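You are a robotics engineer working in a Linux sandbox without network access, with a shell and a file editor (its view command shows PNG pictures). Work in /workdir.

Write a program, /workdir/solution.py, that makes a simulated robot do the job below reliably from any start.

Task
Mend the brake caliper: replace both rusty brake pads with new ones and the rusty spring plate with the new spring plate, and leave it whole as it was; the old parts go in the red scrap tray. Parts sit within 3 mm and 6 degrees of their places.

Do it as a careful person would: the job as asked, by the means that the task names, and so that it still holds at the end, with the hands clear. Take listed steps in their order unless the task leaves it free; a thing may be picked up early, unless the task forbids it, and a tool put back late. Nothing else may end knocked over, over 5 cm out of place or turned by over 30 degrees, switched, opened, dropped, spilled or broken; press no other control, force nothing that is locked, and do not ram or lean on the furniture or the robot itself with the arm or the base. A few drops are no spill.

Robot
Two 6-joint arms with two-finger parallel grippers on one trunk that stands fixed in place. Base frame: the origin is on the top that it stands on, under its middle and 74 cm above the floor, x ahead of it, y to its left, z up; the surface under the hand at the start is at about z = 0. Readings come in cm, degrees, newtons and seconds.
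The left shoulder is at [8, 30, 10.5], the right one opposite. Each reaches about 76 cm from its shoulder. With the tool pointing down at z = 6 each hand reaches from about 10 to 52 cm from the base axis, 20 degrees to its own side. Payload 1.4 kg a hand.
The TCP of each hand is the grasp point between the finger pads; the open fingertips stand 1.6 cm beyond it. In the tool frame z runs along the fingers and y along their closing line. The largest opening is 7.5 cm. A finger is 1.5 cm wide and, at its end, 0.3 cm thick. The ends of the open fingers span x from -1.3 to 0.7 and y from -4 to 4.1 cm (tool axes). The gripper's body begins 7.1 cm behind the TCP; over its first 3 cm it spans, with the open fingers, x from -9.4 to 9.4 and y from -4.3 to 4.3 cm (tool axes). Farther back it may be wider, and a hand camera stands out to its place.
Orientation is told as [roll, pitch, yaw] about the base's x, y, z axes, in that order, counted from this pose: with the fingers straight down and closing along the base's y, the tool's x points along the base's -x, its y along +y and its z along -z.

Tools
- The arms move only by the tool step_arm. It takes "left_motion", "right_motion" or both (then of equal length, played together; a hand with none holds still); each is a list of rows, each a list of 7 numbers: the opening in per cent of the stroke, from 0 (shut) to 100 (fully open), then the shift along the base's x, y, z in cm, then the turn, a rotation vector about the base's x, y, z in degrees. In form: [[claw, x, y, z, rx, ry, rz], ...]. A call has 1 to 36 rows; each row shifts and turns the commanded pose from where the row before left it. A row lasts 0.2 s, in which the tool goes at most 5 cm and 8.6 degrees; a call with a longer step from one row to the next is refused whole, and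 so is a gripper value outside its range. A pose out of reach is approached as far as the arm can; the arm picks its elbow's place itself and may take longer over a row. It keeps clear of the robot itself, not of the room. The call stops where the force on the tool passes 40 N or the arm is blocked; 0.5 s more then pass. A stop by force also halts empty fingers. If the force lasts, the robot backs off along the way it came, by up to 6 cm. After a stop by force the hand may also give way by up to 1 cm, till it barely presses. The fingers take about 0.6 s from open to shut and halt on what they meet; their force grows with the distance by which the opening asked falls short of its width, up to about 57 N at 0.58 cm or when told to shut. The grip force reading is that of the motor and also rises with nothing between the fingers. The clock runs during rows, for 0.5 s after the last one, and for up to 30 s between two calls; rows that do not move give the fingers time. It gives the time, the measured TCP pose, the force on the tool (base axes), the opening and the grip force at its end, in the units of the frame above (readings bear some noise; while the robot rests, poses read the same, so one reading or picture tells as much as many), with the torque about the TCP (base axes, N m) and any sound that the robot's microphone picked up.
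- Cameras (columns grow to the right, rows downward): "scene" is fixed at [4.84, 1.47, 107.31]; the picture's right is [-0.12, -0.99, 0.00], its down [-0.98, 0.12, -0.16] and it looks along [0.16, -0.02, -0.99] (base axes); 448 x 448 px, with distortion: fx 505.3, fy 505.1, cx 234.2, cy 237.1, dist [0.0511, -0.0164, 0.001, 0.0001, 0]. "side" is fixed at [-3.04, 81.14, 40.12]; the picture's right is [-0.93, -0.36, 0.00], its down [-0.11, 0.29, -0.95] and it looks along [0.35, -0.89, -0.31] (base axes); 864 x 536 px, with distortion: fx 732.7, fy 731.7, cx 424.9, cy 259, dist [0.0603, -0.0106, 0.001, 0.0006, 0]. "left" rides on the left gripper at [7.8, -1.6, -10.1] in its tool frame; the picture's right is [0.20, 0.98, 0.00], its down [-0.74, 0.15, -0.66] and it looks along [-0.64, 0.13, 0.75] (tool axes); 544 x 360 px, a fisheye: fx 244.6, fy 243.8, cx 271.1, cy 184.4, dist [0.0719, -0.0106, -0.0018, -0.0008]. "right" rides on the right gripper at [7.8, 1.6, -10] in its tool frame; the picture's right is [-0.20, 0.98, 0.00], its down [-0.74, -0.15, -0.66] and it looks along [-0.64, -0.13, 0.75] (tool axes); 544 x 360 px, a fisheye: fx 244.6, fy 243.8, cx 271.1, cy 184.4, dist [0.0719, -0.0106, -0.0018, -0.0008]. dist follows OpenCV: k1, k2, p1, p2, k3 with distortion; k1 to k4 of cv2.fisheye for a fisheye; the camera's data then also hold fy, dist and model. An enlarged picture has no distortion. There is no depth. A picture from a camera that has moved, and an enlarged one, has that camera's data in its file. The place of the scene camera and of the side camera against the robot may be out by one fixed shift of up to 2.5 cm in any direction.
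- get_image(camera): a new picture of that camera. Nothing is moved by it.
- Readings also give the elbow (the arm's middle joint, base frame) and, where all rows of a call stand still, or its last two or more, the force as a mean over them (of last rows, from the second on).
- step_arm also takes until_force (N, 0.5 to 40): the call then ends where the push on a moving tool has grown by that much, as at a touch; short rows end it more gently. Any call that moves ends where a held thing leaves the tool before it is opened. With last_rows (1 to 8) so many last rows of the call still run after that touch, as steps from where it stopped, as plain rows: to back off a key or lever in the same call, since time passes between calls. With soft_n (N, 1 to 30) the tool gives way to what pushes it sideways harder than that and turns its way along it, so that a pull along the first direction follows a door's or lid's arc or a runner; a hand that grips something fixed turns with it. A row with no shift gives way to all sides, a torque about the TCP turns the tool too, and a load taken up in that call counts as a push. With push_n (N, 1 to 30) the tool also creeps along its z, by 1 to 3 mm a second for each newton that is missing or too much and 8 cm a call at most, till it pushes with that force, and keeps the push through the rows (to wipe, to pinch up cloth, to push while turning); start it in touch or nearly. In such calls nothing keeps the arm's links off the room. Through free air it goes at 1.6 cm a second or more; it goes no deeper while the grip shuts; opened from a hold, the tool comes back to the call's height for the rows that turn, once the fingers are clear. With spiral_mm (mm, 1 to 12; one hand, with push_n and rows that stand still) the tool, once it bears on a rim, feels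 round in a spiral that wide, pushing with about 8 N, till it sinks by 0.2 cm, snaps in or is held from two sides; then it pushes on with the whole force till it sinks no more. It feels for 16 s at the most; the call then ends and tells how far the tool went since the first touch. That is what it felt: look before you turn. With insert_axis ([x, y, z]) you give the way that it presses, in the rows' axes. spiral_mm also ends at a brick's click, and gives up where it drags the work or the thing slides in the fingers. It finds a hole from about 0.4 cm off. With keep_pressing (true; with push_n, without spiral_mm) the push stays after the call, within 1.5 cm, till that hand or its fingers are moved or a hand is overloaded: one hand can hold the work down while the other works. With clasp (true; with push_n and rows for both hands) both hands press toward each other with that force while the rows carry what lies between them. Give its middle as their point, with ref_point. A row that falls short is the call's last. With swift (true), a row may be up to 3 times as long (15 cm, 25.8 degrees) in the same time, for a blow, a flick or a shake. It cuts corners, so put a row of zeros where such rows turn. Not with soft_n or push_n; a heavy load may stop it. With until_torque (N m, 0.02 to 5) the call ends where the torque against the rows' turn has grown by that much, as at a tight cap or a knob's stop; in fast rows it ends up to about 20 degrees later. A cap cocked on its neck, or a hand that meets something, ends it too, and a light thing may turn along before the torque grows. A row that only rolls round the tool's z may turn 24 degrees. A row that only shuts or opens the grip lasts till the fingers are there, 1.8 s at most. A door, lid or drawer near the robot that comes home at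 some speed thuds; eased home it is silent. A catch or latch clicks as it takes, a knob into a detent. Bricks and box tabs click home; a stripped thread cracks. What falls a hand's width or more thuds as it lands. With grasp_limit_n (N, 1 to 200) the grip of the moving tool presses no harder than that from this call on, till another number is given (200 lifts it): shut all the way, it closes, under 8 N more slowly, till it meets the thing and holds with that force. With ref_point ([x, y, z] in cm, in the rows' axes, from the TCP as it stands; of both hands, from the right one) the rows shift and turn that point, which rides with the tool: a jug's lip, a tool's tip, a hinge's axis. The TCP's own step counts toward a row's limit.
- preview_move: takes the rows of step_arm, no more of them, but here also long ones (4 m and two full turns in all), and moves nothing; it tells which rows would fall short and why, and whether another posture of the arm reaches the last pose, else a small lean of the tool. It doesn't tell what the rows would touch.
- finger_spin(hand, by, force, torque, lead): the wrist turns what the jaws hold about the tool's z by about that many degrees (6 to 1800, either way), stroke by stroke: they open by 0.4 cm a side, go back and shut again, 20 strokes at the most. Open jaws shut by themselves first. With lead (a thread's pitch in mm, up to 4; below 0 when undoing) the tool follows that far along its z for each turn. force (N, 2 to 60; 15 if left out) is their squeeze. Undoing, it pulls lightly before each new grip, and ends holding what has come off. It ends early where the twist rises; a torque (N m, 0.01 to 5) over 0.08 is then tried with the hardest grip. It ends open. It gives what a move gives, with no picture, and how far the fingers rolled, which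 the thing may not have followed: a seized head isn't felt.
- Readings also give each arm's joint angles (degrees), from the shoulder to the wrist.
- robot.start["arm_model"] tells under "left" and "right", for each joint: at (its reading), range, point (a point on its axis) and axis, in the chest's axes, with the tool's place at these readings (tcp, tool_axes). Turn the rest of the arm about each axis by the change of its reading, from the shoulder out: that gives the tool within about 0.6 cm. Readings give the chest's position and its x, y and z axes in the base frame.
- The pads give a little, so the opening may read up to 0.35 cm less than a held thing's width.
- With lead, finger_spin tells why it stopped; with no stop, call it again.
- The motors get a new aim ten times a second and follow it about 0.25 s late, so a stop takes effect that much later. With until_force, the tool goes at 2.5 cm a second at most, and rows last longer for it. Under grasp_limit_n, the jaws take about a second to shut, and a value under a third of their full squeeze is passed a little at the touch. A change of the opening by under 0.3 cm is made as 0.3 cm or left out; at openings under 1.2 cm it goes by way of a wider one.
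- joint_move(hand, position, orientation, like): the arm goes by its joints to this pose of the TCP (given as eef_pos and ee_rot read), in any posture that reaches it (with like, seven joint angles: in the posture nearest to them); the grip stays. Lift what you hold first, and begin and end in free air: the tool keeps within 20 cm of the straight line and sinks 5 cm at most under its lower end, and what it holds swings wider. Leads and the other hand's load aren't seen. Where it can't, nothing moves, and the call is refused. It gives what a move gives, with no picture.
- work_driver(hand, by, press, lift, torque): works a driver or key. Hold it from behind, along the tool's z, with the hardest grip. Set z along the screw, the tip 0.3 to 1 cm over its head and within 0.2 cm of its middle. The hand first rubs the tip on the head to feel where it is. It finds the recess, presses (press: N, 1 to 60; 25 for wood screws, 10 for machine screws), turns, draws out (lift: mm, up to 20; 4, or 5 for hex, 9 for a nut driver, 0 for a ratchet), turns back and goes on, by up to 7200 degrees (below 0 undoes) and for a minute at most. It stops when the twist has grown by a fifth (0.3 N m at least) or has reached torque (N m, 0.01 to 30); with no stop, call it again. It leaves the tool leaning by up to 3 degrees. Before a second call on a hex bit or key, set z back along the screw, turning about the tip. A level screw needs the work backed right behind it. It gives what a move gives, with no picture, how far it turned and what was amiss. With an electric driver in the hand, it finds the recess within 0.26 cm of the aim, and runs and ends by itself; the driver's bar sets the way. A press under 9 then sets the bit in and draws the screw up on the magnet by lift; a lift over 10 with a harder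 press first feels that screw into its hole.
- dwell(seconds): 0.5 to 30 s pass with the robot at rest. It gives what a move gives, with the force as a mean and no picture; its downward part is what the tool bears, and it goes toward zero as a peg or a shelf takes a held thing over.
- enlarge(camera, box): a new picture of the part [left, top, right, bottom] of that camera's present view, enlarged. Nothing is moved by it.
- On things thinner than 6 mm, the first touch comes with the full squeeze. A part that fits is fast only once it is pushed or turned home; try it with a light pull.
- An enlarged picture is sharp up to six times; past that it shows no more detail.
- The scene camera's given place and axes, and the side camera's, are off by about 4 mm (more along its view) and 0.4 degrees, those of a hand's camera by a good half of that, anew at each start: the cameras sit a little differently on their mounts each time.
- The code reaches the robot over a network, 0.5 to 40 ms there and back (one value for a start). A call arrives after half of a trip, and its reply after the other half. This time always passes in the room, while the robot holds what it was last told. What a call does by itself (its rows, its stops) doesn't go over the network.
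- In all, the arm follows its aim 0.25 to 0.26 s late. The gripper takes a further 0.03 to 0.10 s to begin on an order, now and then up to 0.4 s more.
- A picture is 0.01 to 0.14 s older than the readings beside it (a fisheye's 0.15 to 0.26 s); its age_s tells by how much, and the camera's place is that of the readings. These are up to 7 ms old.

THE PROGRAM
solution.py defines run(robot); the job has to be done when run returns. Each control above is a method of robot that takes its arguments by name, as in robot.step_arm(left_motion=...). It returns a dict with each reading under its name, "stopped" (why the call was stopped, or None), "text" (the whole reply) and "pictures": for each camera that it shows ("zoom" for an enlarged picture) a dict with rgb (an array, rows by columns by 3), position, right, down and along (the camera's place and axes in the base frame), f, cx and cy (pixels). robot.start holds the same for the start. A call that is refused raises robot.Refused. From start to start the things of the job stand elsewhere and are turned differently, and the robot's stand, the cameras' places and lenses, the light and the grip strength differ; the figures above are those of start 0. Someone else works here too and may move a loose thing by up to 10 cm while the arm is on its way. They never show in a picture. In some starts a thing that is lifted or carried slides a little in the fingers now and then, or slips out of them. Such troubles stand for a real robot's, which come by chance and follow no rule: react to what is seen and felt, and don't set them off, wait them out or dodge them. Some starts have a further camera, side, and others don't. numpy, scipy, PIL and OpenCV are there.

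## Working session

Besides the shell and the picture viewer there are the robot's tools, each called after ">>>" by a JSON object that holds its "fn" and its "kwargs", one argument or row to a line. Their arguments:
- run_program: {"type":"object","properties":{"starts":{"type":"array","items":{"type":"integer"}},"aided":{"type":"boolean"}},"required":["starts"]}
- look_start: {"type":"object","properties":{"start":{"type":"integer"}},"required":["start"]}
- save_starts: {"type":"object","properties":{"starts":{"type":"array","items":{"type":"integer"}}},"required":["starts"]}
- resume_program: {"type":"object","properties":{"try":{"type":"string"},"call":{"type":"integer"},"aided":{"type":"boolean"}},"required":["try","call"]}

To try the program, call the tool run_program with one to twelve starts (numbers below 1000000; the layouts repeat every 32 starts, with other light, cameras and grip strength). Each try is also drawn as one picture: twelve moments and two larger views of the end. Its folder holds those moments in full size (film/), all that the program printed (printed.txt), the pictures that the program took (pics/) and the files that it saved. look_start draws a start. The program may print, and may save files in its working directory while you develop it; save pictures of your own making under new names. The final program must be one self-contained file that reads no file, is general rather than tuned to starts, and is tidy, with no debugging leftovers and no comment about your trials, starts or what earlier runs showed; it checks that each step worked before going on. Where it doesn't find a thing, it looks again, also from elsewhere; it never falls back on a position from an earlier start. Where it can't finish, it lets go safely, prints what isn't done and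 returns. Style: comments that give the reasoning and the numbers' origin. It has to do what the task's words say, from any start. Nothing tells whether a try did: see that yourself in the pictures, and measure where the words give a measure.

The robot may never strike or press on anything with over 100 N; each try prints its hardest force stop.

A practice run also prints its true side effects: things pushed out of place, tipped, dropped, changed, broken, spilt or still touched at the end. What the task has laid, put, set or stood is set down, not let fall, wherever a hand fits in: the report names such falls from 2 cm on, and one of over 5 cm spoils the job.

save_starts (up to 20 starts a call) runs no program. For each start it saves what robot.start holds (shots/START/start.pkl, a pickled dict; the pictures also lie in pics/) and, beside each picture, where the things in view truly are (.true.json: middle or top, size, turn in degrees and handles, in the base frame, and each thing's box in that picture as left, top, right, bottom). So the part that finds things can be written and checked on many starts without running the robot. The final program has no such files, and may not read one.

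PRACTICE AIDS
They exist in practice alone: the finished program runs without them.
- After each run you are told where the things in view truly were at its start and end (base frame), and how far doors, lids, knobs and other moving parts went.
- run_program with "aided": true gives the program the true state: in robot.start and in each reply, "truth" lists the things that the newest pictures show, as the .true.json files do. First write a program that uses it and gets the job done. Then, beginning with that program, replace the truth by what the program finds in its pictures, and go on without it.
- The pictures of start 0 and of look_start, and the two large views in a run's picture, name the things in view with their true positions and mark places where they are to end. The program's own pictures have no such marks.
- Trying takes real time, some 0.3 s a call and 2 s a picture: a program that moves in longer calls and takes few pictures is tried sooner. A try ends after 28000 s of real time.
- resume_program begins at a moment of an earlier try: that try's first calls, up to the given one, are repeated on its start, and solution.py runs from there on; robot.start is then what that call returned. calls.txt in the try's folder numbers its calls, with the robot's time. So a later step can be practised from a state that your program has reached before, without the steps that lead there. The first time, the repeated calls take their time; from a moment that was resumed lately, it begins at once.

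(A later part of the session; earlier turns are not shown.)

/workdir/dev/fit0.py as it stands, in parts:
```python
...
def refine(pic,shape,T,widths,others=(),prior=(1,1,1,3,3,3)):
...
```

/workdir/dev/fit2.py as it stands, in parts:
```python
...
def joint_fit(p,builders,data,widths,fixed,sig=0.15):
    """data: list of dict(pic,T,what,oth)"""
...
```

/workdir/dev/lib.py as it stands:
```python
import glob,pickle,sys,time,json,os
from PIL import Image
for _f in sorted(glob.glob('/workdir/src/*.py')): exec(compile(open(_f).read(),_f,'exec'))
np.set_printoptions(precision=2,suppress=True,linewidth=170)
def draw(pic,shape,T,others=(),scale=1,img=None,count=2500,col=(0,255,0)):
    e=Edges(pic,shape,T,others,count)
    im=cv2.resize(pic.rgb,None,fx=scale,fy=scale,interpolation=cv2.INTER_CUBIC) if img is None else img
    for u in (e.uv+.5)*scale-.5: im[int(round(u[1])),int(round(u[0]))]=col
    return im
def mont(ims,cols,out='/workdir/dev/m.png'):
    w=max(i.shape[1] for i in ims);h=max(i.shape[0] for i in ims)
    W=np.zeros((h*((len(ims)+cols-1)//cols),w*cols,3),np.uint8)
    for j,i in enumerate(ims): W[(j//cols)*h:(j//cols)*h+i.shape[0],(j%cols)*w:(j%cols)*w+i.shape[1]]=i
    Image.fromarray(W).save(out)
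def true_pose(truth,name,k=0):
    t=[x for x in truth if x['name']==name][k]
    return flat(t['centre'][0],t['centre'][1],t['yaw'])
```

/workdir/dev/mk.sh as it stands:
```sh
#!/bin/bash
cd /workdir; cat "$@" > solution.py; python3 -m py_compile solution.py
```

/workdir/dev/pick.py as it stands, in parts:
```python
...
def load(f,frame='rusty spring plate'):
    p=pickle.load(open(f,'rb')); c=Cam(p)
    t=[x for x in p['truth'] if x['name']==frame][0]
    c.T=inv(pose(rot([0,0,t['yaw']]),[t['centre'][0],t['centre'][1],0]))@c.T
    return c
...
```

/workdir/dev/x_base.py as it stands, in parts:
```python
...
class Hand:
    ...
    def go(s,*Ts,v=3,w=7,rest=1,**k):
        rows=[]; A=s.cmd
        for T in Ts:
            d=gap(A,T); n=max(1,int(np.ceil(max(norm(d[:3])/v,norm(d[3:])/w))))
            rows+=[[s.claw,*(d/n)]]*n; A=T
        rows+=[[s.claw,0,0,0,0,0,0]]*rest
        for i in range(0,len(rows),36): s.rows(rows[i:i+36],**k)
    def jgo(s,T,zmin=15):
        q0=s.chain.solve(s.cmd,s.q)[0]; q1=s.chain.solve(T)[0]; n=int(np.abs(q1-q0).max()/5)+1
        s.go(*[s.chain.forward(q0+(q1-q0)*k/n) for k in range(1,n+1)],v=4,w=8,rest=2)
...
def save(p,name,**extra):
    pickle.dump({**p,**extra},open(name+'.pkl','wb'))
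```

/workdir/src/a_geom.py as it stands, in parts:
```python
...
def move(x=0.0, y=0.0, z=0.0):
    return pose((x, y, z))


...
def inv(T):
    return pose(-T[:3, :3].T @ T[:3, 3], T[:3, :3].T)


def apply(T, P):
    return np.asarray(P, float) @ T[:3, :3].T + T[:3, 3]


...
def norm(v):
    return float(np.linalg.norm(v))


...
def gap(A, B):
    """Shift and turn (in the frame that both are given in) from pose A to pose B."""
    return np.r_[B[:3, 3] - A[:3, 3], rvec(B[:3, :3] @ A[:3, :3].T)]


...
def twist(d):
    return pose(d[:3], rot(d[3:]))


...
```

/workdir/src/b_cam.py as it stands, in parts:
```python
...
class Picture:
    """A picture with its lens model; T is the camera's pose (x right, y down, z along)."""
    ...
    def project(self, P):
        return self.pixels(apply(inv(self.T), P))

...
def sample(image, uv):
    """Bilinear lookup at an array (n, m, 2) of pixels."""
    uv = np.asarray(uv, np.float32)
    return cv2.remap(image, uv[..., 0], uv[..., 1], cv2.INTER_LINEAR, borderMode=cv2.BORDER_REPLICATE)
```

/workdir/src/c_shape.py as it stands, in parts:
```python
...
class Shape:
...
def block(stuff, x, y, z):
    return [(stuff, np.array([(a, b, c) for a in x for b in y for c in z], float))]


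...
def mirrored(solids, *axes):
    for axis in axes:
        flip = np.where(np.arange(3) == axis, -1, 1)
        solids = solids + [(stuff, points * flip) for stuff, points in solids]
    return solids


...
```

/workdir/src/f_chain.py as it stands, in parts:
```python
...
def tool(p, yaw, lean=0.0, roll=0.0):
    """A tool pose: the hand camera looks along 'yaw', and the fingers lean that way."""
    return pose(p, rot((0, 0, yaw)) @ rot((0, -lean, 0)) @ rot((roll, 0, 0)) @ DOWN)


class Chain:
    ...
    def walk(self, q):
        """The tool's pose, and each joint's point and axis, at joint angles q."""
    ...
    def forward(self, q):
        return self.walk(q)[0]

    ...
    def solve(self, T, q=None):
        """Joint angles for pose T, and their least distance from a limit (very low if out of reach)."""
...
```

View /workdir/dev/m.png

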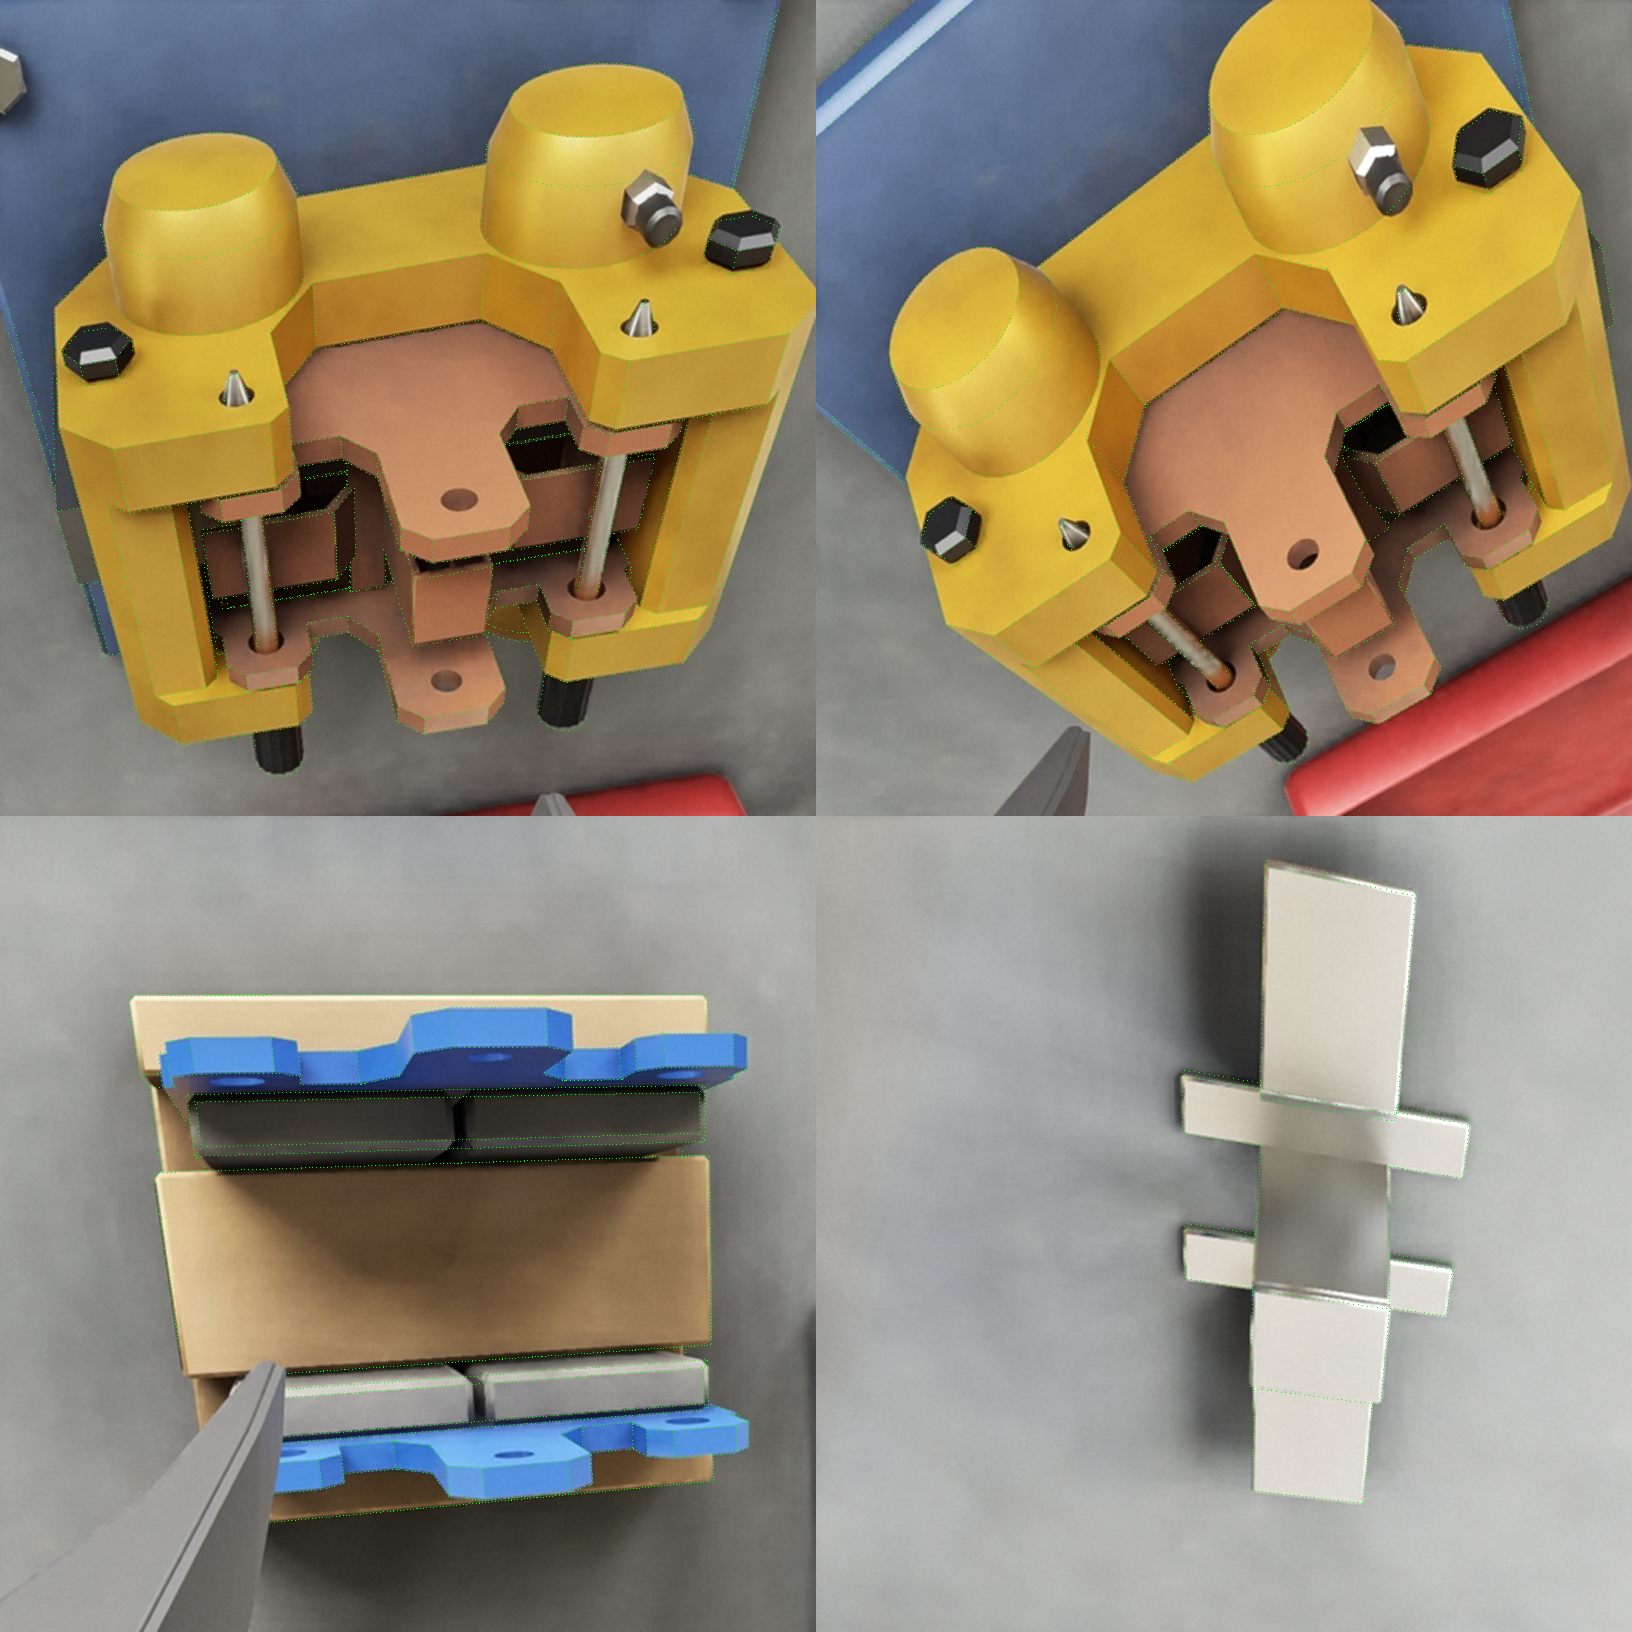

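```bash
cd /workdir
cat > dev/fit3.py <<'E'
exec(open('/workdir/dev/lib.py').read())
from scipy.optimize import least_squares
pp,TT=pickle.load(open('dev/fit2.pkl','rb'))
def torque(ch,q):
    T,P,A=ch.walk(q); g=np.array([0,0,-1.])
    ms=[(2,(P[1]+P[2])/2,1.0),(3,(P[2]+P[3])/2,0.9),(4,P[3],0.4),(5,P[4],0.35),(6,T[:3,3]-11*T[:3,2],0.8)]
    return np.array([sum(A[j]@np.cross(c-P[j],g)*m for k,c,m in ms if k>j) for j in range(6)])/10
for run in (5,14,20):
    st=pickle.load(open(f'runs/007_start{run}/start.pkl','rb'))
    for side in('left','right'):
        ch=Chain(st,side); D=[]
        for f in sorted(TT):
            if f'start{run}/' not in f: continue
            d=pickle.load(open(f,'rb'))
            if d['side']!=side or d['what']!='cal': continue
            pic=Picture(d); W=true_pose(d['truth'],'rusty spring plate')@move(z=.08)
            q=ch.solve(d['tool'],d['q'])[0]
            _,P,A=ch.walk(q); J=np.vstack([np.cross(A,d['tool'][:3,3]-P).T,A.T])
            D.append((q,W@inv(TT[f])@inv(pic.T)@d['tool'],torque(ch,q),np.sign(ch.solve(d['cmd'],q)[0]-q),q-d['q']))
        if not D: continue
        def res(x,mode):
            r=[]
            for q,T,tau,sg,_ in D:
                dq=x[:6]+(x[12:18]*tau if mode>=2 else 0)+(x[18:24]*sg if mode>=3 else 0)
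                F=ch.forward(q+dq)@twist(x[6:12])
                if mode>=1: F=twist(x[24:30])@F
                r.append(gap(F,T)*[10,10,10,5,5,5])
            return np.r_[np.ravel(r),x[:6]/3*.3,x[6:9]/.15*.3,x[9:12]/.2*.3,x[12:18]/.5*.3,x[18:24]/.3*.3,x[24:27]/1*.3,x[27:]/1*.3]
        print(run,side,len(D),'q-q_read',np.abs([d[4] for d in D]).max(0))
        for mode in range(4):
            o=least_squares(res,np.zeros(30),args=(mode,)); r=o.fun[:6*len(D)].reshape(-1,6)/[10,10,10,5,5,5]
            print('  ',mode,'rms',np.sqrt((r**2).mean(0)),'dq',o.x[:6],'cam',o.x[6:12], *(['base',o.x[24:]] if mode==1 else ['k',o.x[12:18]] if mode==2 else ['bl',o.x[18:24]] if mode==3 else []))
E
python3 dev/fit3.py
```

```text
5 left 14 q-q_read [0.06 0.1  0.13 0.12 0.09 0.13]
   0 rms [0.07 0.06 0.14 0.27 0.13 0.24] dq [-0.66  0.14  0.05  0.42 -1.52 -3.57] cam [-0.17 -0.19  0.19 -0.04  0.14  0.04]
   1 rms [0.03 0.04 0.03 0.1  0.08 0.19] dq [-0.69  0.35  0.11  0.51 -2.29 -3.2 ] cam [-0.11 -0.1   0.01 -0.1   0.12  0.03] base [ 0.39  0.25 -0.6   0.58 -0.85 -0.1 ]
   2 rms [0.02 0.04 0.03 0.08 0.07 0.17] dq [-0.7   0.33 -0.92  0.45 -2.24 -3.19] cam [-0.08 -0.1   0.07 -0.12  0.22  0.03] k [0.   0.03 0.2  0.34 0.43 1.13]
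   3 rms [0.02 0.04 0.02 0.06 0.04 0.08] dq [-0.69  0.4  -1.11  0.51 -2.2  -3.13] cam [-0.06 -0.1   0.12 -0.11  0.24  0.03] bl [ 0.03  0.02  0.01 -0.03 -0.05 -0.19]
5 right 14 q-q_read [0.09 0.16 0.32 0.16 0.09 0.09]
   0 rms [0.08 0.08 0.1  0.12 0.2  0.21] dq [-0.2   1.13 -0.5   1.47  0.74 -1.36] cam [-0.16  0.06 -0.17 -0.14 -0.1  -0.01]
   1 rms [0.06 0.05 0.04 0.07 0.16 0.2 ] dq [-0.26 -0.2   0.16  1.39 -0.05 -0.95] cam [-0.17 -0.   -0.37 -0.07 -0.06 -0.  ] base [ 0.46 -0.19 -0.79 -1.08 -0.22  0.19]
   2 rms [0.06 0.05 0.03 0.08 0.11 0.2 ] dq [-0.2   0.11 -1.21  1.45  0.03 -0.83] cam [-0.13 -0.02 -0.27 -0.07  0.01 -0.  ] k [0.   0.01 0.22 0.34 0.38 0.73]
   3 rms [0.06 0.05 0.03 0.06 0.06 0.13] dq [-0.18  0.32 -0.82  1.25  0.15 -0.91] cam [-0.11 -0.01 -0.16 -0.09  0.   -0.  ] bl [-0.   -0.04 -0.03  0.01 -0.12 -0.17]
14 left 14 q-q_read [0.08 0.1  0.18 0.1  0.07 0.11]
   0 rms [0.04 0.05 0.05 0.1  0.08 0.21] dq [-0.32 -0.22  0.58  0.05 -0.26  0.49] cam [-0.19 -0.28 -0.54  0.13 -0.08  0.04]
   1 rms [0.03 0.05 0.03 0.1  0.09 0.2 ] dq [-0.15 -0.01 -0.41  0.72 -0.49  0.74] cam [-0.18 -0.24 -0.49  0.11 -0.05  0.03] base [ 0.07  0.25 -0.43  0.29 -0.14  0.  ]
   2 rms [0.03 0.05 0.03 0.09 0.07 0.18] dq [-0.18  0.13 -0.6   0.28 -0.52  0.73] cam [-0.09 -0.24 -0.33  0.09  0.11  0.03] k [-0.    0.03  0.1   0.45  0.84  0.68]
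   3 rms [0.04 0.04 0.02 0.08 0.04 0.12] dq [-0.2   0.14 -0.46  0.73 -0.48  0.76] cam [-0.11 -0.25 -0.39  0.12  0.09  0.03] bl [ 0.02 -0.04 -0.03 -0.06 -0.01 -0.17]
14 right 14 q-q_read [0.05 0.11 0.23 0.18 0.09 0.11]
   0 rms [0.19 0.19 0.24 0.62 0.45 0.41] dq [ 2.39 -0.93  2.27 -3.81  2.58  0.88] cam [ 0.    0.22 -0.82  0.03  0.19 -0.03]
   1 rms [0.05 0.04 0.05 0.09 0.08 0.18] dq [ 0.79  0.15  0.38 -3.17  1.02 -0.3 ] cam [ 0.1   0.16 -0.56 -0.11  0.21 -0.02] base [-0.76 -0.01 -0.45 -0.76 -1.04 -0.32]
   2 rms [0.05 0.04 0.04 0.09 0.07 0.15] dq [ 0.81  0.31  2.11 -3.63  0.99 -0.26] cam [ 0.14  0.16 -0.47 -0.1   0.28 -0.02] k [-0.    0.   -0.27  0.54  0.38  0.95]
   3 rms [0.04 0.03 0.03 0.05 0.06 0.07] dq [ 0.75  0.13  2.54 -3.36  1.07 -0.33] cam [ 0.11  0.15 -0.48 -0.09  0.2  -0.02] bl [-0.09 -0.   -0.02 -0.07 -0.   -0.16]
20 right 14 q-q_read [0.16 0.09 0.17 0.15 0.14 0.15]
   0 rms [0.13 0.15 0.14 0.36 0.35 0.32] dq [ 1.54 -1.04  2.2  -2.72  2.09  1.56] cam [-0.22  0.37 -0.7   0.08 -0.28 -0.04]
   1 rms [0.05 0.04 0.02 0.14 0.11 0.21] dq [ 0.73 -0.04  0.34 -1.71  1.31  0.99] cam [-0.12  0.27 -0.32  0.07 -0.27 -0.03] base [-0.36 -0.07 -0.46 -0.54 -0.53 -0.12]
   2 rms [0.04 0.04 0.02 0.12 0.09 0.21] dq [ 0.7  -0.08  0.05 -1.9   1.31  0.98] cam [-0.07  0.27 -0.22  0.05 -0.19 -0.03] k [-0.    0.04  0.09  0.29  0.49  0.85]
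   3 rms [0.02 0.03 0.02 0.07 0.06 0.11] dq [ 0.63  0.02  0.5  -1.87  1.4   0.92] cam [-0.08  0.31 -0.15 -0.01 -0.23 -0.04] bl [-0.09 -0.01 -0.02 -0.06 -0.11 -0.2 ]
```

```bash
cd /workdir
cat > dev/x4.py <<'E'
def run(robot):
    L=Hand(robot,'left'); tr=robot.start['truth']
    pic=Picture(robot.start['pictures']['side'])
    for i,(yaw,claw) in enumerate([(0,0),(60,100),(90,100),(90,0)]):
        L.claw=claw; L.jgo(tool([24,45,14],yaw,0)); L.go(L.cmd,rest=5)
        for tag,c,rad in(('a',apply(L.T,[0,0,-1.5]),4.5),('b',apply(L.T,[2,0,-10]),14)):
            uv=pic.project(c); r=rad/norm(c-pic.T[:3,3])*pic.f[0]
            box=[int(max(0,uv[0]-r*1.5)),int(max(0,uv[1]-r*.9)),int(min(pic.w,uv[0]+r*1.5)),int(min(pic.h,uv[1]+r*.9))]
            save(robot.enlarge(camera='side',box=box)['pictures']['zoom'],f'g{i}{tag}',tool=L.T,gap=L.r['left_finger_gap'])
E
dev/mk.sh src/a_geom.py src/b_cam.py src/f_chain.py dev/x_base.py dev/x4.py
```

```text
(no output)
```

>>> {"fn": "run_program", "kwargs": {
  "starts": [29],
  "aided": true
}}

```text
start 29: the program ran to its end; ended at 16 s after 16 calls; force stops 0; side effects: none; picture: runs/008_start29/film.png
truly, at the start (base frame, cm): new blue brake pad middle [39.3, 19.9, 4.8], turned -108.0 degrees; new blue brake pad middle [41.0, 25.2, 4.8], turned 72.0 degrees; new spring plate middle [47.7, 43.4, 1.7], turned 46.0 degrees; pad pin middle [27.7, 6.1, 8.4], turned -90.0 degrees; pad pin middle [35.3, 6.1, 8.4], turned -90.0 degrees; rusty brake pad middle [31.5, 5.2, 7.2], turned -90.0 degrees; rusty brake pad middle [31.5, 8.8, 7.2], turned 90.0 degrees; rusty spring plate middle [31.5, 7.0, 8.9], turned -90.0 degrees; red scrap tray inside top [35.0, -24.5, 0.4], turned -90.0 degrees;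 pad holder middle [40.1, 22.5, 1.2], turned -108.0 degrees; red scrap tray middle [35.0, -24.5, 1.8], turned -90.0 degrees; caliper brush middle [62.9, -35.5, 1.9], turned -81.0 degrees; leaflet middle [60.6, 9.5, 13.3], turned -91.0 degrees; pad paste tub middle [66.0, 49.0, 2.8], turned -102.0 degrees; caliper cleaner aerosol middle [67.0, 62.0, 10.0], turned -82.0 degrees
truly, at the end (base frame, cm): new blue brake pad middle [39.3, 19.9, 4.8], turned -108.0 degrees; new blue brake pad middle [41.0, 25.2, 4.8], turned 72.0 degrees; new spring plate middle [47.7, 43.4, 1.7], turned 46.0 degrees; pad pin middle [27.7, 6.1, 8.4], turned -90.0 degrees; pad pin middle [35.3, 6.1, 8.4], turned -90.0 degrees; rusty brake pad middle [31.5, 5.2, 7.2], turned -90.0 degrees; rusty brake pad middle [31.5, 8.8, 7.2], turned 90.0 degrees; rusty spring plate middle [31.5, 7.0, 8.9], turned -90.0 degrees; red scrap tray inside top [35.0, -24.5, 0.4], turned -90.0 degrees; red scrap tray middle [35.0, -24.5, 1.8], turned -90.0 degrees; caliper brush middle [62.9, -35.5, 1.9], turned -81.0 degrees; pad holder middle [40.1, 22.5, 1.2], turned -108.0 degrees; pad paste tub middle [66.0, 49.0, 2.8], turned -102.0 degrees; leaflet middle [60.6, 9.5, 13.3], turned -91.0 degrees
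```

```bash
cd /workdir; cat > dev/t2.py <<'E'
exec(open('/workdir/dev/lib.py').read())
ims=[]
for f,ax,step,ext in [('g0a',0,1,4),('g0b',0,2,12),('g2a',1,1,4),('g2b',1,2,12)]:
    d=pickle.load(open(f'runs/008_start29/{f}.pkl','rb')); pic=Picture(d)
    # orthorectify onto the tool plane through the TCP
    n=600; a=np.linspace(-ext*1.3,ext*1.3,n); b=np.linspace(-ext*2.0,ext*0.8,int(n*2.8/2.6))
    A,B=np.meshgrid(a,b); P=np.zeros(A.shape+(3,)); P[...,ax]=A; P[...,2]=B
    im=sample(pic.rgb,pic.project(apply(d['tool'],P))); im=(255*(im/255)**0.7).astype(np.uint8)
    for x in np.arange(-16,17,step):
        for z in np.arange(-24,8,step):
            u=(int(np.interp(x,a,np.arange(len(a)),-9,-9)),int(np.interp(z,b,np.arange(len(b)),-9,-9))); cv2.circle(im,u,2 if x==0 or z==0 else 1,(255,0,0) if x==0 and z==0 else (0,200,0),-1)
    ims.append(im)
mont(ims,2)
E
python3 dev/t2.py
```

```text
(no output)
```

View /workdir/dev/m.png

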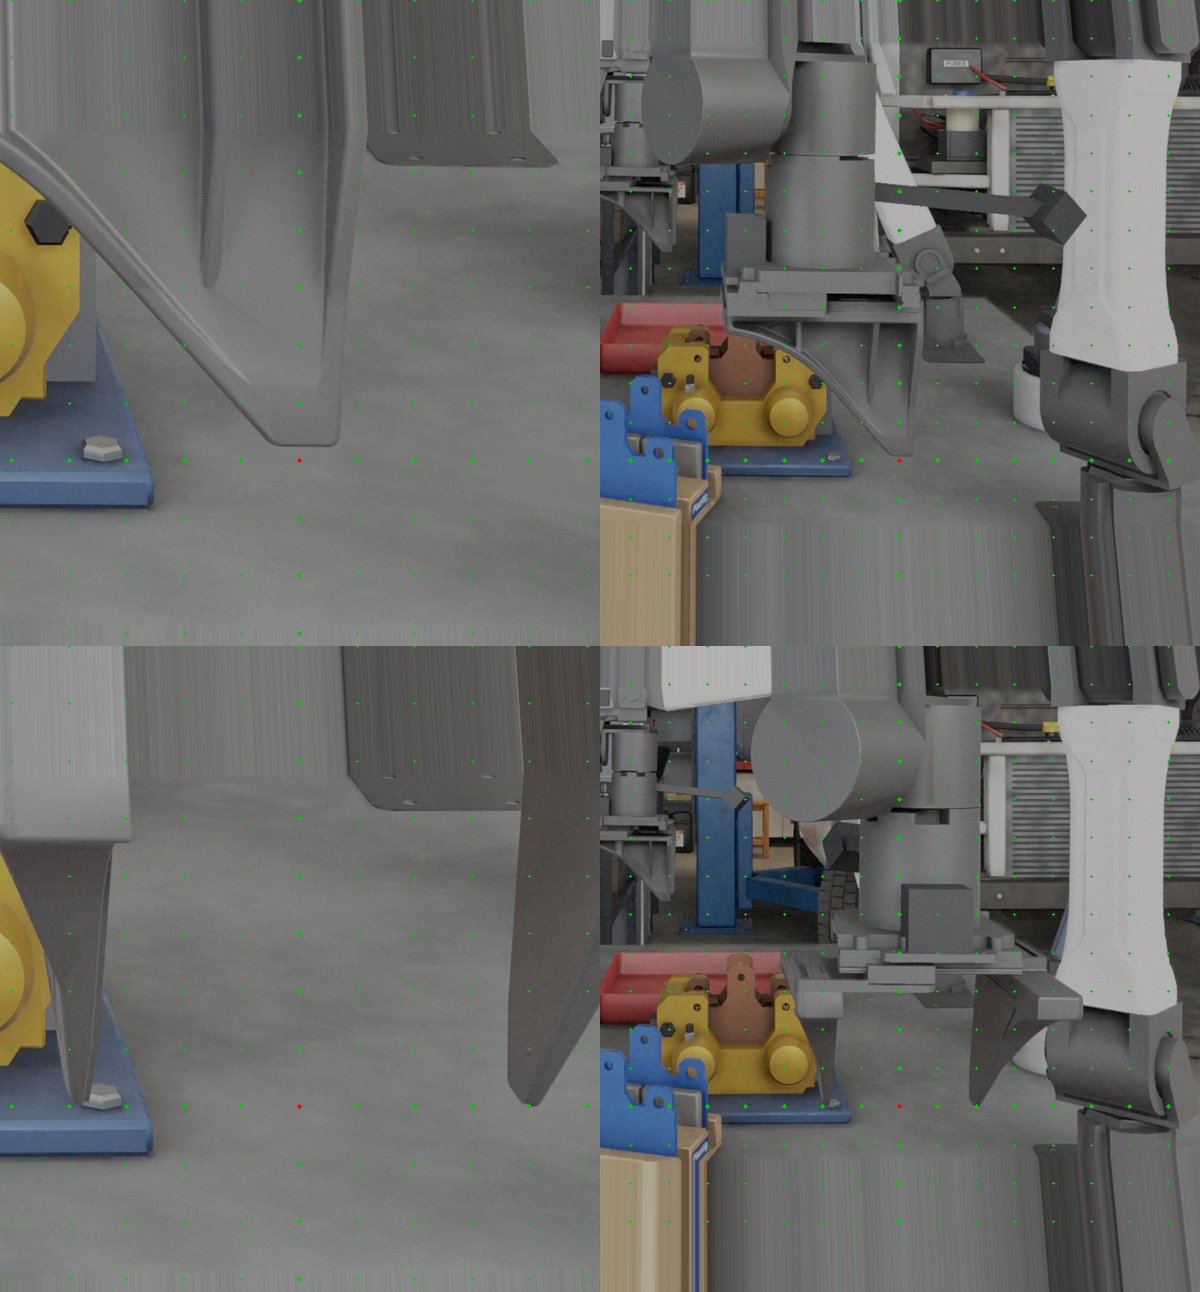

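```bash
cd /workdir
cat > dev/x5.py <<'E'
def run(robot):
    L=Hand(robot,'left'); ch=L.chain
    T0=tool([31,24,19],0,22); L.jgo(T0); q0=ch.solve(T0)[0]
    def state(): return ch.solve(L.T,L.q)[0]
    def cmd(q,rest=1): L.go(ch.forward(q),rest=rest)
    print(q0,state()-q0)
    for i in range(3):
        L.go(L.cmd,rest=3); print('wait',state()-q0)
    for amp in [0.3,0.6,0.9,1.2,1.5,1.8,2.4,3,3,2.7,2.4,2.1,1.8,1.5,1.2,0.9,0.6,0.3,0,-.5,-1,-1,-1]:
        q=q0+amp*np.array([1,1,-1,1,1,2])*0.7; cmd(q); print(amp,L.r['clock'],'pos',state()-q0,'err',state()-q,L.r['left_ft_force'])
E
dev/mk.sh src/a_geom.py src/b_cam.py src/f_chain.py dev/x_base.py dev/x5.py
```

```text
(no output)
```

>>> {"fn": "run_program", "kwargs": {
  "starts": [5],
  "aided": true
}}

```text
start 5: the program ran to its end; ended at 28 s after 27 calls; force stops 0; side effects: none; picture: runs/009_start5/film.png
truly, at the start (base frame, cm): new blue brake pad middle [30.9, 22.7, 4.8], turned -92.0 degrees; new blue brake pad middle [31.0, 28.3, 4.8], turned 88.0 degrees; new spring plate middle [15.8, 7.2, 1.7], turned -12.0 degrees; pad pin middle [27.7, 6.1, 8.4], turned -90.0 degrees; pad pin middle [35.3, 6.1, 8.4], turned -90.0 degrees; rusty brake pad middle [31.5, 5.2, 7.2], turned -90.0 degrees; rusty brake pad middle [31.5, 8.8, 7.2], turned 90.0 degrees; rusty spring plate middle [31.5, 7.0, 8.9], turned -90.0 degrees; red scrap tray inside top [35.0, -24.5, 0.4], turned -90.0 degrees; red scrap tray middle [35.0, -24.5, 1.8], turned -90.0 degrees; pad holder middle [31.0, 25.5, 1.2], turned -92.0 degrees; caliper brush middle [62.9, -35.5, 1.9], turned -81.0 degrees; leaflet middle [59.7, 9.5, 13.3], turned -93.0 degrees; caliper cleaner aerosol middle [67.0, 62.0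, 10.0], turned -82.0 degrees
truly, at the end (base frame, cm): new blue brake pad middle [30.9, 22.7, 4.8], turned -92.0 degrees; new blue brake pad middle [31.0, 28.3, 4.8], turned 88.0 degrees; new spring plate middle [15.8, 7.2, 1.7], turned -12.0 degrees; pad pin middle [27.7, 6.1, 8.4], turned -90.0 degrees; pad pin middle [35.3, 6.1, 8.4], turned -90.0 degrees; rusty brake pad middle [31.5, 5.2, 7.2], turned -90.0 degrees; rusty brake pad middle [31.5, 8.8, 7.2], turned 90.0 degrees; rusty spring plate middle [31.5, 7.0, 8.9], turned -90.0 degrees; red scrap tray inside top [35.0, -24.5, 0.4], turned -90.0 degrees; red scrap tray middle [35.0, -24.5, 1.8], turned -90.0 degrees; pad holder middle [31.0, 25.5, 1.2], turned -92.0 degrees; caliper brush middle [62.9, -35.5, 1.9], turned -81.0 degrees; leaflet middle [59.7, 9.5, 13.3], turned -93.0 degrees
9  0.44 -0.39 -0.28] err [-0.28 -0.11  0.3   0.23 -0.6  -0.7 ] [0.0, 0.6, -1.2]
0.6 8.5 pos [ 0.19  0.14 -0.    0.45 -0.1   0.42] err [-0.23 -0.28  0.42  0.03 -0.52 -0.42] [-2.7, 1.9, -4.3]
0.9 9.4 pos [ 0.34  0.15 -0.09  0.45 -0.02  0.55] err [-0.29 -0.48  0.54 -0.18 -0.65 -0.71] [-4.4, 2.2, -4.7]
1.2 10.4 pos [ 0.96  0.71 -0.47  0.46  0.69  1.43] err [ 0.12 -0.13  0.37 -0.38 -0.15 -0.25] [-4.7, 2.1, -5.1]
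1.5 11.3 pos [ 0.96  0.73 -0.49  0.46  0.69  1.42] err [-0.09 -0.32  0.56 -0.59 -0.36 -0.68] [-3.0, 3.0, -3.8]
1.8 12.2 pos [ 1.32  1.38 -1.19  0.91  0.97  2.17] err [ 0.06  0.12  0.07 -0.35 -0.29 -0.35] [-4.1, 2.3, -5.1]
2.4 13.2 pos [ 1.8   1.47 -1.31  0.99  1.5   3.  ] err [ 0.12 -0.21  0.37 -0.69 -0.18 -0.36] [-3.1, 2.3, -4.1]
3 14.1 pos [ 2.11  1.79 -1.44  1.21  1.75  3.71] err [ 0.01 -0.31  0.66 -0.89 -0.35 -0.49] [-3.5, 2.4, -4.1]
3 15.1 pos [ 2.11  1.79 -1.44  1.21  1.75  3.71] err [ 0.01 -0.31  0.66 -0.89 -0.35 -0.49] [-3.1, 2.0, -3.9]
2.7 16.0 pos [ 2.    1.81 -1.6   1.43  1.71  3.72] err [ 0.11 -0.08  0.29 -0.46 -0.18 -0.06] [-2.5, 2.0, -3.9]
2.4 16.9 pos [ 1.52  1.72 -1.51  1.4   1.56  3.53] err [-0.16  0.04  0.17 -0.28 -0.12  0.17] [3.9, -2.0, 3.1]
2.1 17.9 pos [ 1.5   1.69 -1.49  1.4   1.55  3.52] err [ 0.03  0.22 -0.02 -0.07  0.08  0.58] [2.9, -2.4, 3.9]
1.8 18.8 pos [ 1.27  1.54 -1.34  1.4   1.56  3.02] err [ 0.01  0.28 -0.08  0.14  0.3   0.5 ] [2.9, -2.5, 3.1]
1.5 19.8 pos [ 1.26  1.43 -1.33  1.37  1.52  2.82] err [ 0.21  0.38 -0.28  0.32  0.47  0.72] [1.8, -1.9, 0.4]
1.2 20.7 pos [ 0.87  0.58 -0.51  1.17  1.12  2.14] err [ 0.03 -0.26  0.33  0.33  0.28  0.46] [2.1, -2.2, 3.0]
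0.9 21.7 pos [ 0.82  0.62 -0.56  1.2   1.16  2.01] err [ 0.19 -0.01  0.07  0.57  0.53  0.75] [-0.3, -1.3, 0.2]
0.6 22.6 pos [ 0.39  0.51 -0.56  1.1   0.81  1.21] err [-0.03  0.09 -0.14  0.68  0.39  0.37] [3.9, -2.0, 3.4]
0.3 23.5 pos [ 0.39  0.51 -0.56  1.1   0.81  1.21] err [ 0.18  0.3  -0.35  0.89  0.6   0.79] [3.9, -2.9, 3.4]
0 24.5 pos [ 0.2   0.32 -0.25  0.68  0.52  0.54] err [ 0.2   0.32 -0.25  0.68  0.52  0.54] [3.3, -2.3, 3.3]
-0.5 25.4 pos [-0.34 -0.06  0.07  0.33  0.1  -0.28] err [ 0.01  0.29 -0.28  0.68  0.45  0.42] [3.4, -3.2, 3.0]
-1 26.4 pos [-0.66 -0.51  0.51  0.04 -0.28 -0.89] err [ 0.04  0.19 -0.19  0.74  0.42  0.51] [3.5, -1.9, 4.5]
-1 27.3 pos [-0.65 -0.6   0.6  -0.06 -0.25 -0.88] err [ 0.05  0.1  -0.1   0.64  0.45  0.52] [3.2, -3.3, 3.1]
-1 28.2 pos [-0.66 -0.54  0.56  0.02 -0.27 -0.88] err [ 0.04  0.16 -0.14  0.72  0.43  0.52] [3.1, -1.7, 3.2]
```

```bash
cd /workdir
cat > dev/fit4.py <<'E'
exec(open('/workdir/dev/fit2.py').read().split("\nif __name__")[0])
F0=dict(za=1.6,xa0=-.45,xa1=.7,ya0=0,ya1=.2,zb=0.3,yb1=.45,zc=-3.7,xc0=-4.95,xc1=1.15,yc0=.22,yc1=2.2,zd=-5.5,yd1=2.2)
def fing(p,g):
    s=type('G',(),p)
    def sec(z,y1):
        t=(z-s.za)/(s.zc-s.za); return [(x,y+g/2,z) for x in(s.xa0+t*(s.xc0-s.xa0),s.xa1+t*(s.xc1-s.xa1)) for y in(s.ya0+t*(s.yc0-s.ya0),y1)]
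    f=[(FINGER,np.array(sec(s.za,s.ya1)+sec(s.zb,s.yb1))),(FINGER,np.array(sec(s.zb,s.yb1)+sec(s.zc,s.yc1))),(VAGUE,np.array(sec(s.zc,s.yc1+.3)+sec(-6,s.yc1+.3)))]
    return mirrored(f,1)+block(VAGUE,(-9,1.9),(-7,7),(-12,-5.0))
data=[];B={}
for f in sorted(glob.glob('runs/007_*/fz*.pkl')):
    d=pickle.load(open(f,'rb')); pic=Picture(d); B[f]=(lambda g:lambda p:fing(p,g))(d['gap'])
    T=inv(pic.T)@d['tool']; T,q=refine(pic,Shape(B[f](F0)),T,[8,5,3],prior=(.3,.3,.3,.02,.02,.02))
    data.append(dict(pic=pic,T=T,what=f,oth=[],prior=(.3,.3,.3,.05,.05,.05),T0=inv(pic.T)@d['tool']))
pp=joint_fit(F0,B,data,[.15,.12,.1,.1,.08,.08,.06,.06,.05,.04,.04,.03,.03],{'za','xa1','ya0'},sig=.3)
for v in data: print(v['what'][9:],gap(np.eye(4),inv(v['T0'])@v['T']),round(v['q'].mean(),2))
mont([draw(v['pic'],Shape(B[v['what']](pp)),v['T'],count=600) for v in [data[i] for i in (0,1,2,11,13,18)]],3)
E
python3 dev/fit4.py | tail -22
```

```text
0.03 0.4936266818616756 0.017652376067867306
xa0=-0.533? ya1=0.003 zb=0.412 yb1=0.074 zc=-3.988 xc0=-5.787? xc1=0.873 yc0=0.218 yc1=1.773 zd=-5.500? yd1=2.200?
start14/fzleft0.pkl [ 0.16  0.19  0.03 -0.11  0.02  0.03] 0.41
start14/fzleft100.pkl [ 0.06  0.24  0.3  -0.05  0.02  0.06] 0.57
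start14/fzleft25.pkl [ 0.29  0.14 -0.05 -0.13  0.01 -0.01] 0.45
start14/fzleft60.pkl [ 0.17  0.2   0.19 -0.02  0.02  0.1 ] 0.48
start14/fzright0.pkl [-0.43 -0.2   1.03  0.02 -0.    0.  ] 0.16
start14/fzright100.pkl [-0.2  -0.19  0.38  0.06  0.   -0.03] 0.41
start14/fzright25.pkl [-0.07 -0.18  0.64  0.08 -0.    0.01] 0.21
start14/fzright60.pkl [-0.03 -0.1   0.07  0.01 -0.    0.03] 0.37
start20/fzright0.pkl [-0.69 -0.5   1.    0.06  0.   -0.01] 0.36
start20/fzright100.pkl [ 0.11 -0.27 -0.12  0.03  0.04  0.16] 0.41
start20/fzright25.pkl [ 0.34 -0.22 -0.33  0.03  0.01 -0.07] 0.48
start20/fzright60.pkl [ 0.21 -0.25 -0.23 -0.07  0.05  0.06] 0.45
start5/fzleft0.pkl [-0.11  0.16  0.04 -0.05 -0.01  0.01] 0.38
start5/fzleft100.pkl [ 0.05  0.15 -0.13  0.09  0.05  0.02] 0.55
start5/fzleft25.pkl [ 0.35  0.08 -0.58 -0.    0.02  0.14] 0.45
start5/fzleft60.pkl [ 0.11  0.11 -0.14 -0.09  0.01  0.11] 0.48
start5/fzright0.pkl [-0.13 -0.03  0.51  0.04 -0.   -0.  ] 0.23
start5/fzright100.pkl [ 0.02  0.    0.04  0.04  0.02 -0.07] 0.53
start5/fzright25.pkl [ 0.04 -0.06  0.39  0.07 -0.01  0.01] 0.37
start5/fzright60.pkl [ 0.27  0.07 -0.37  0.06  0.01 -0.06] 0.52
```

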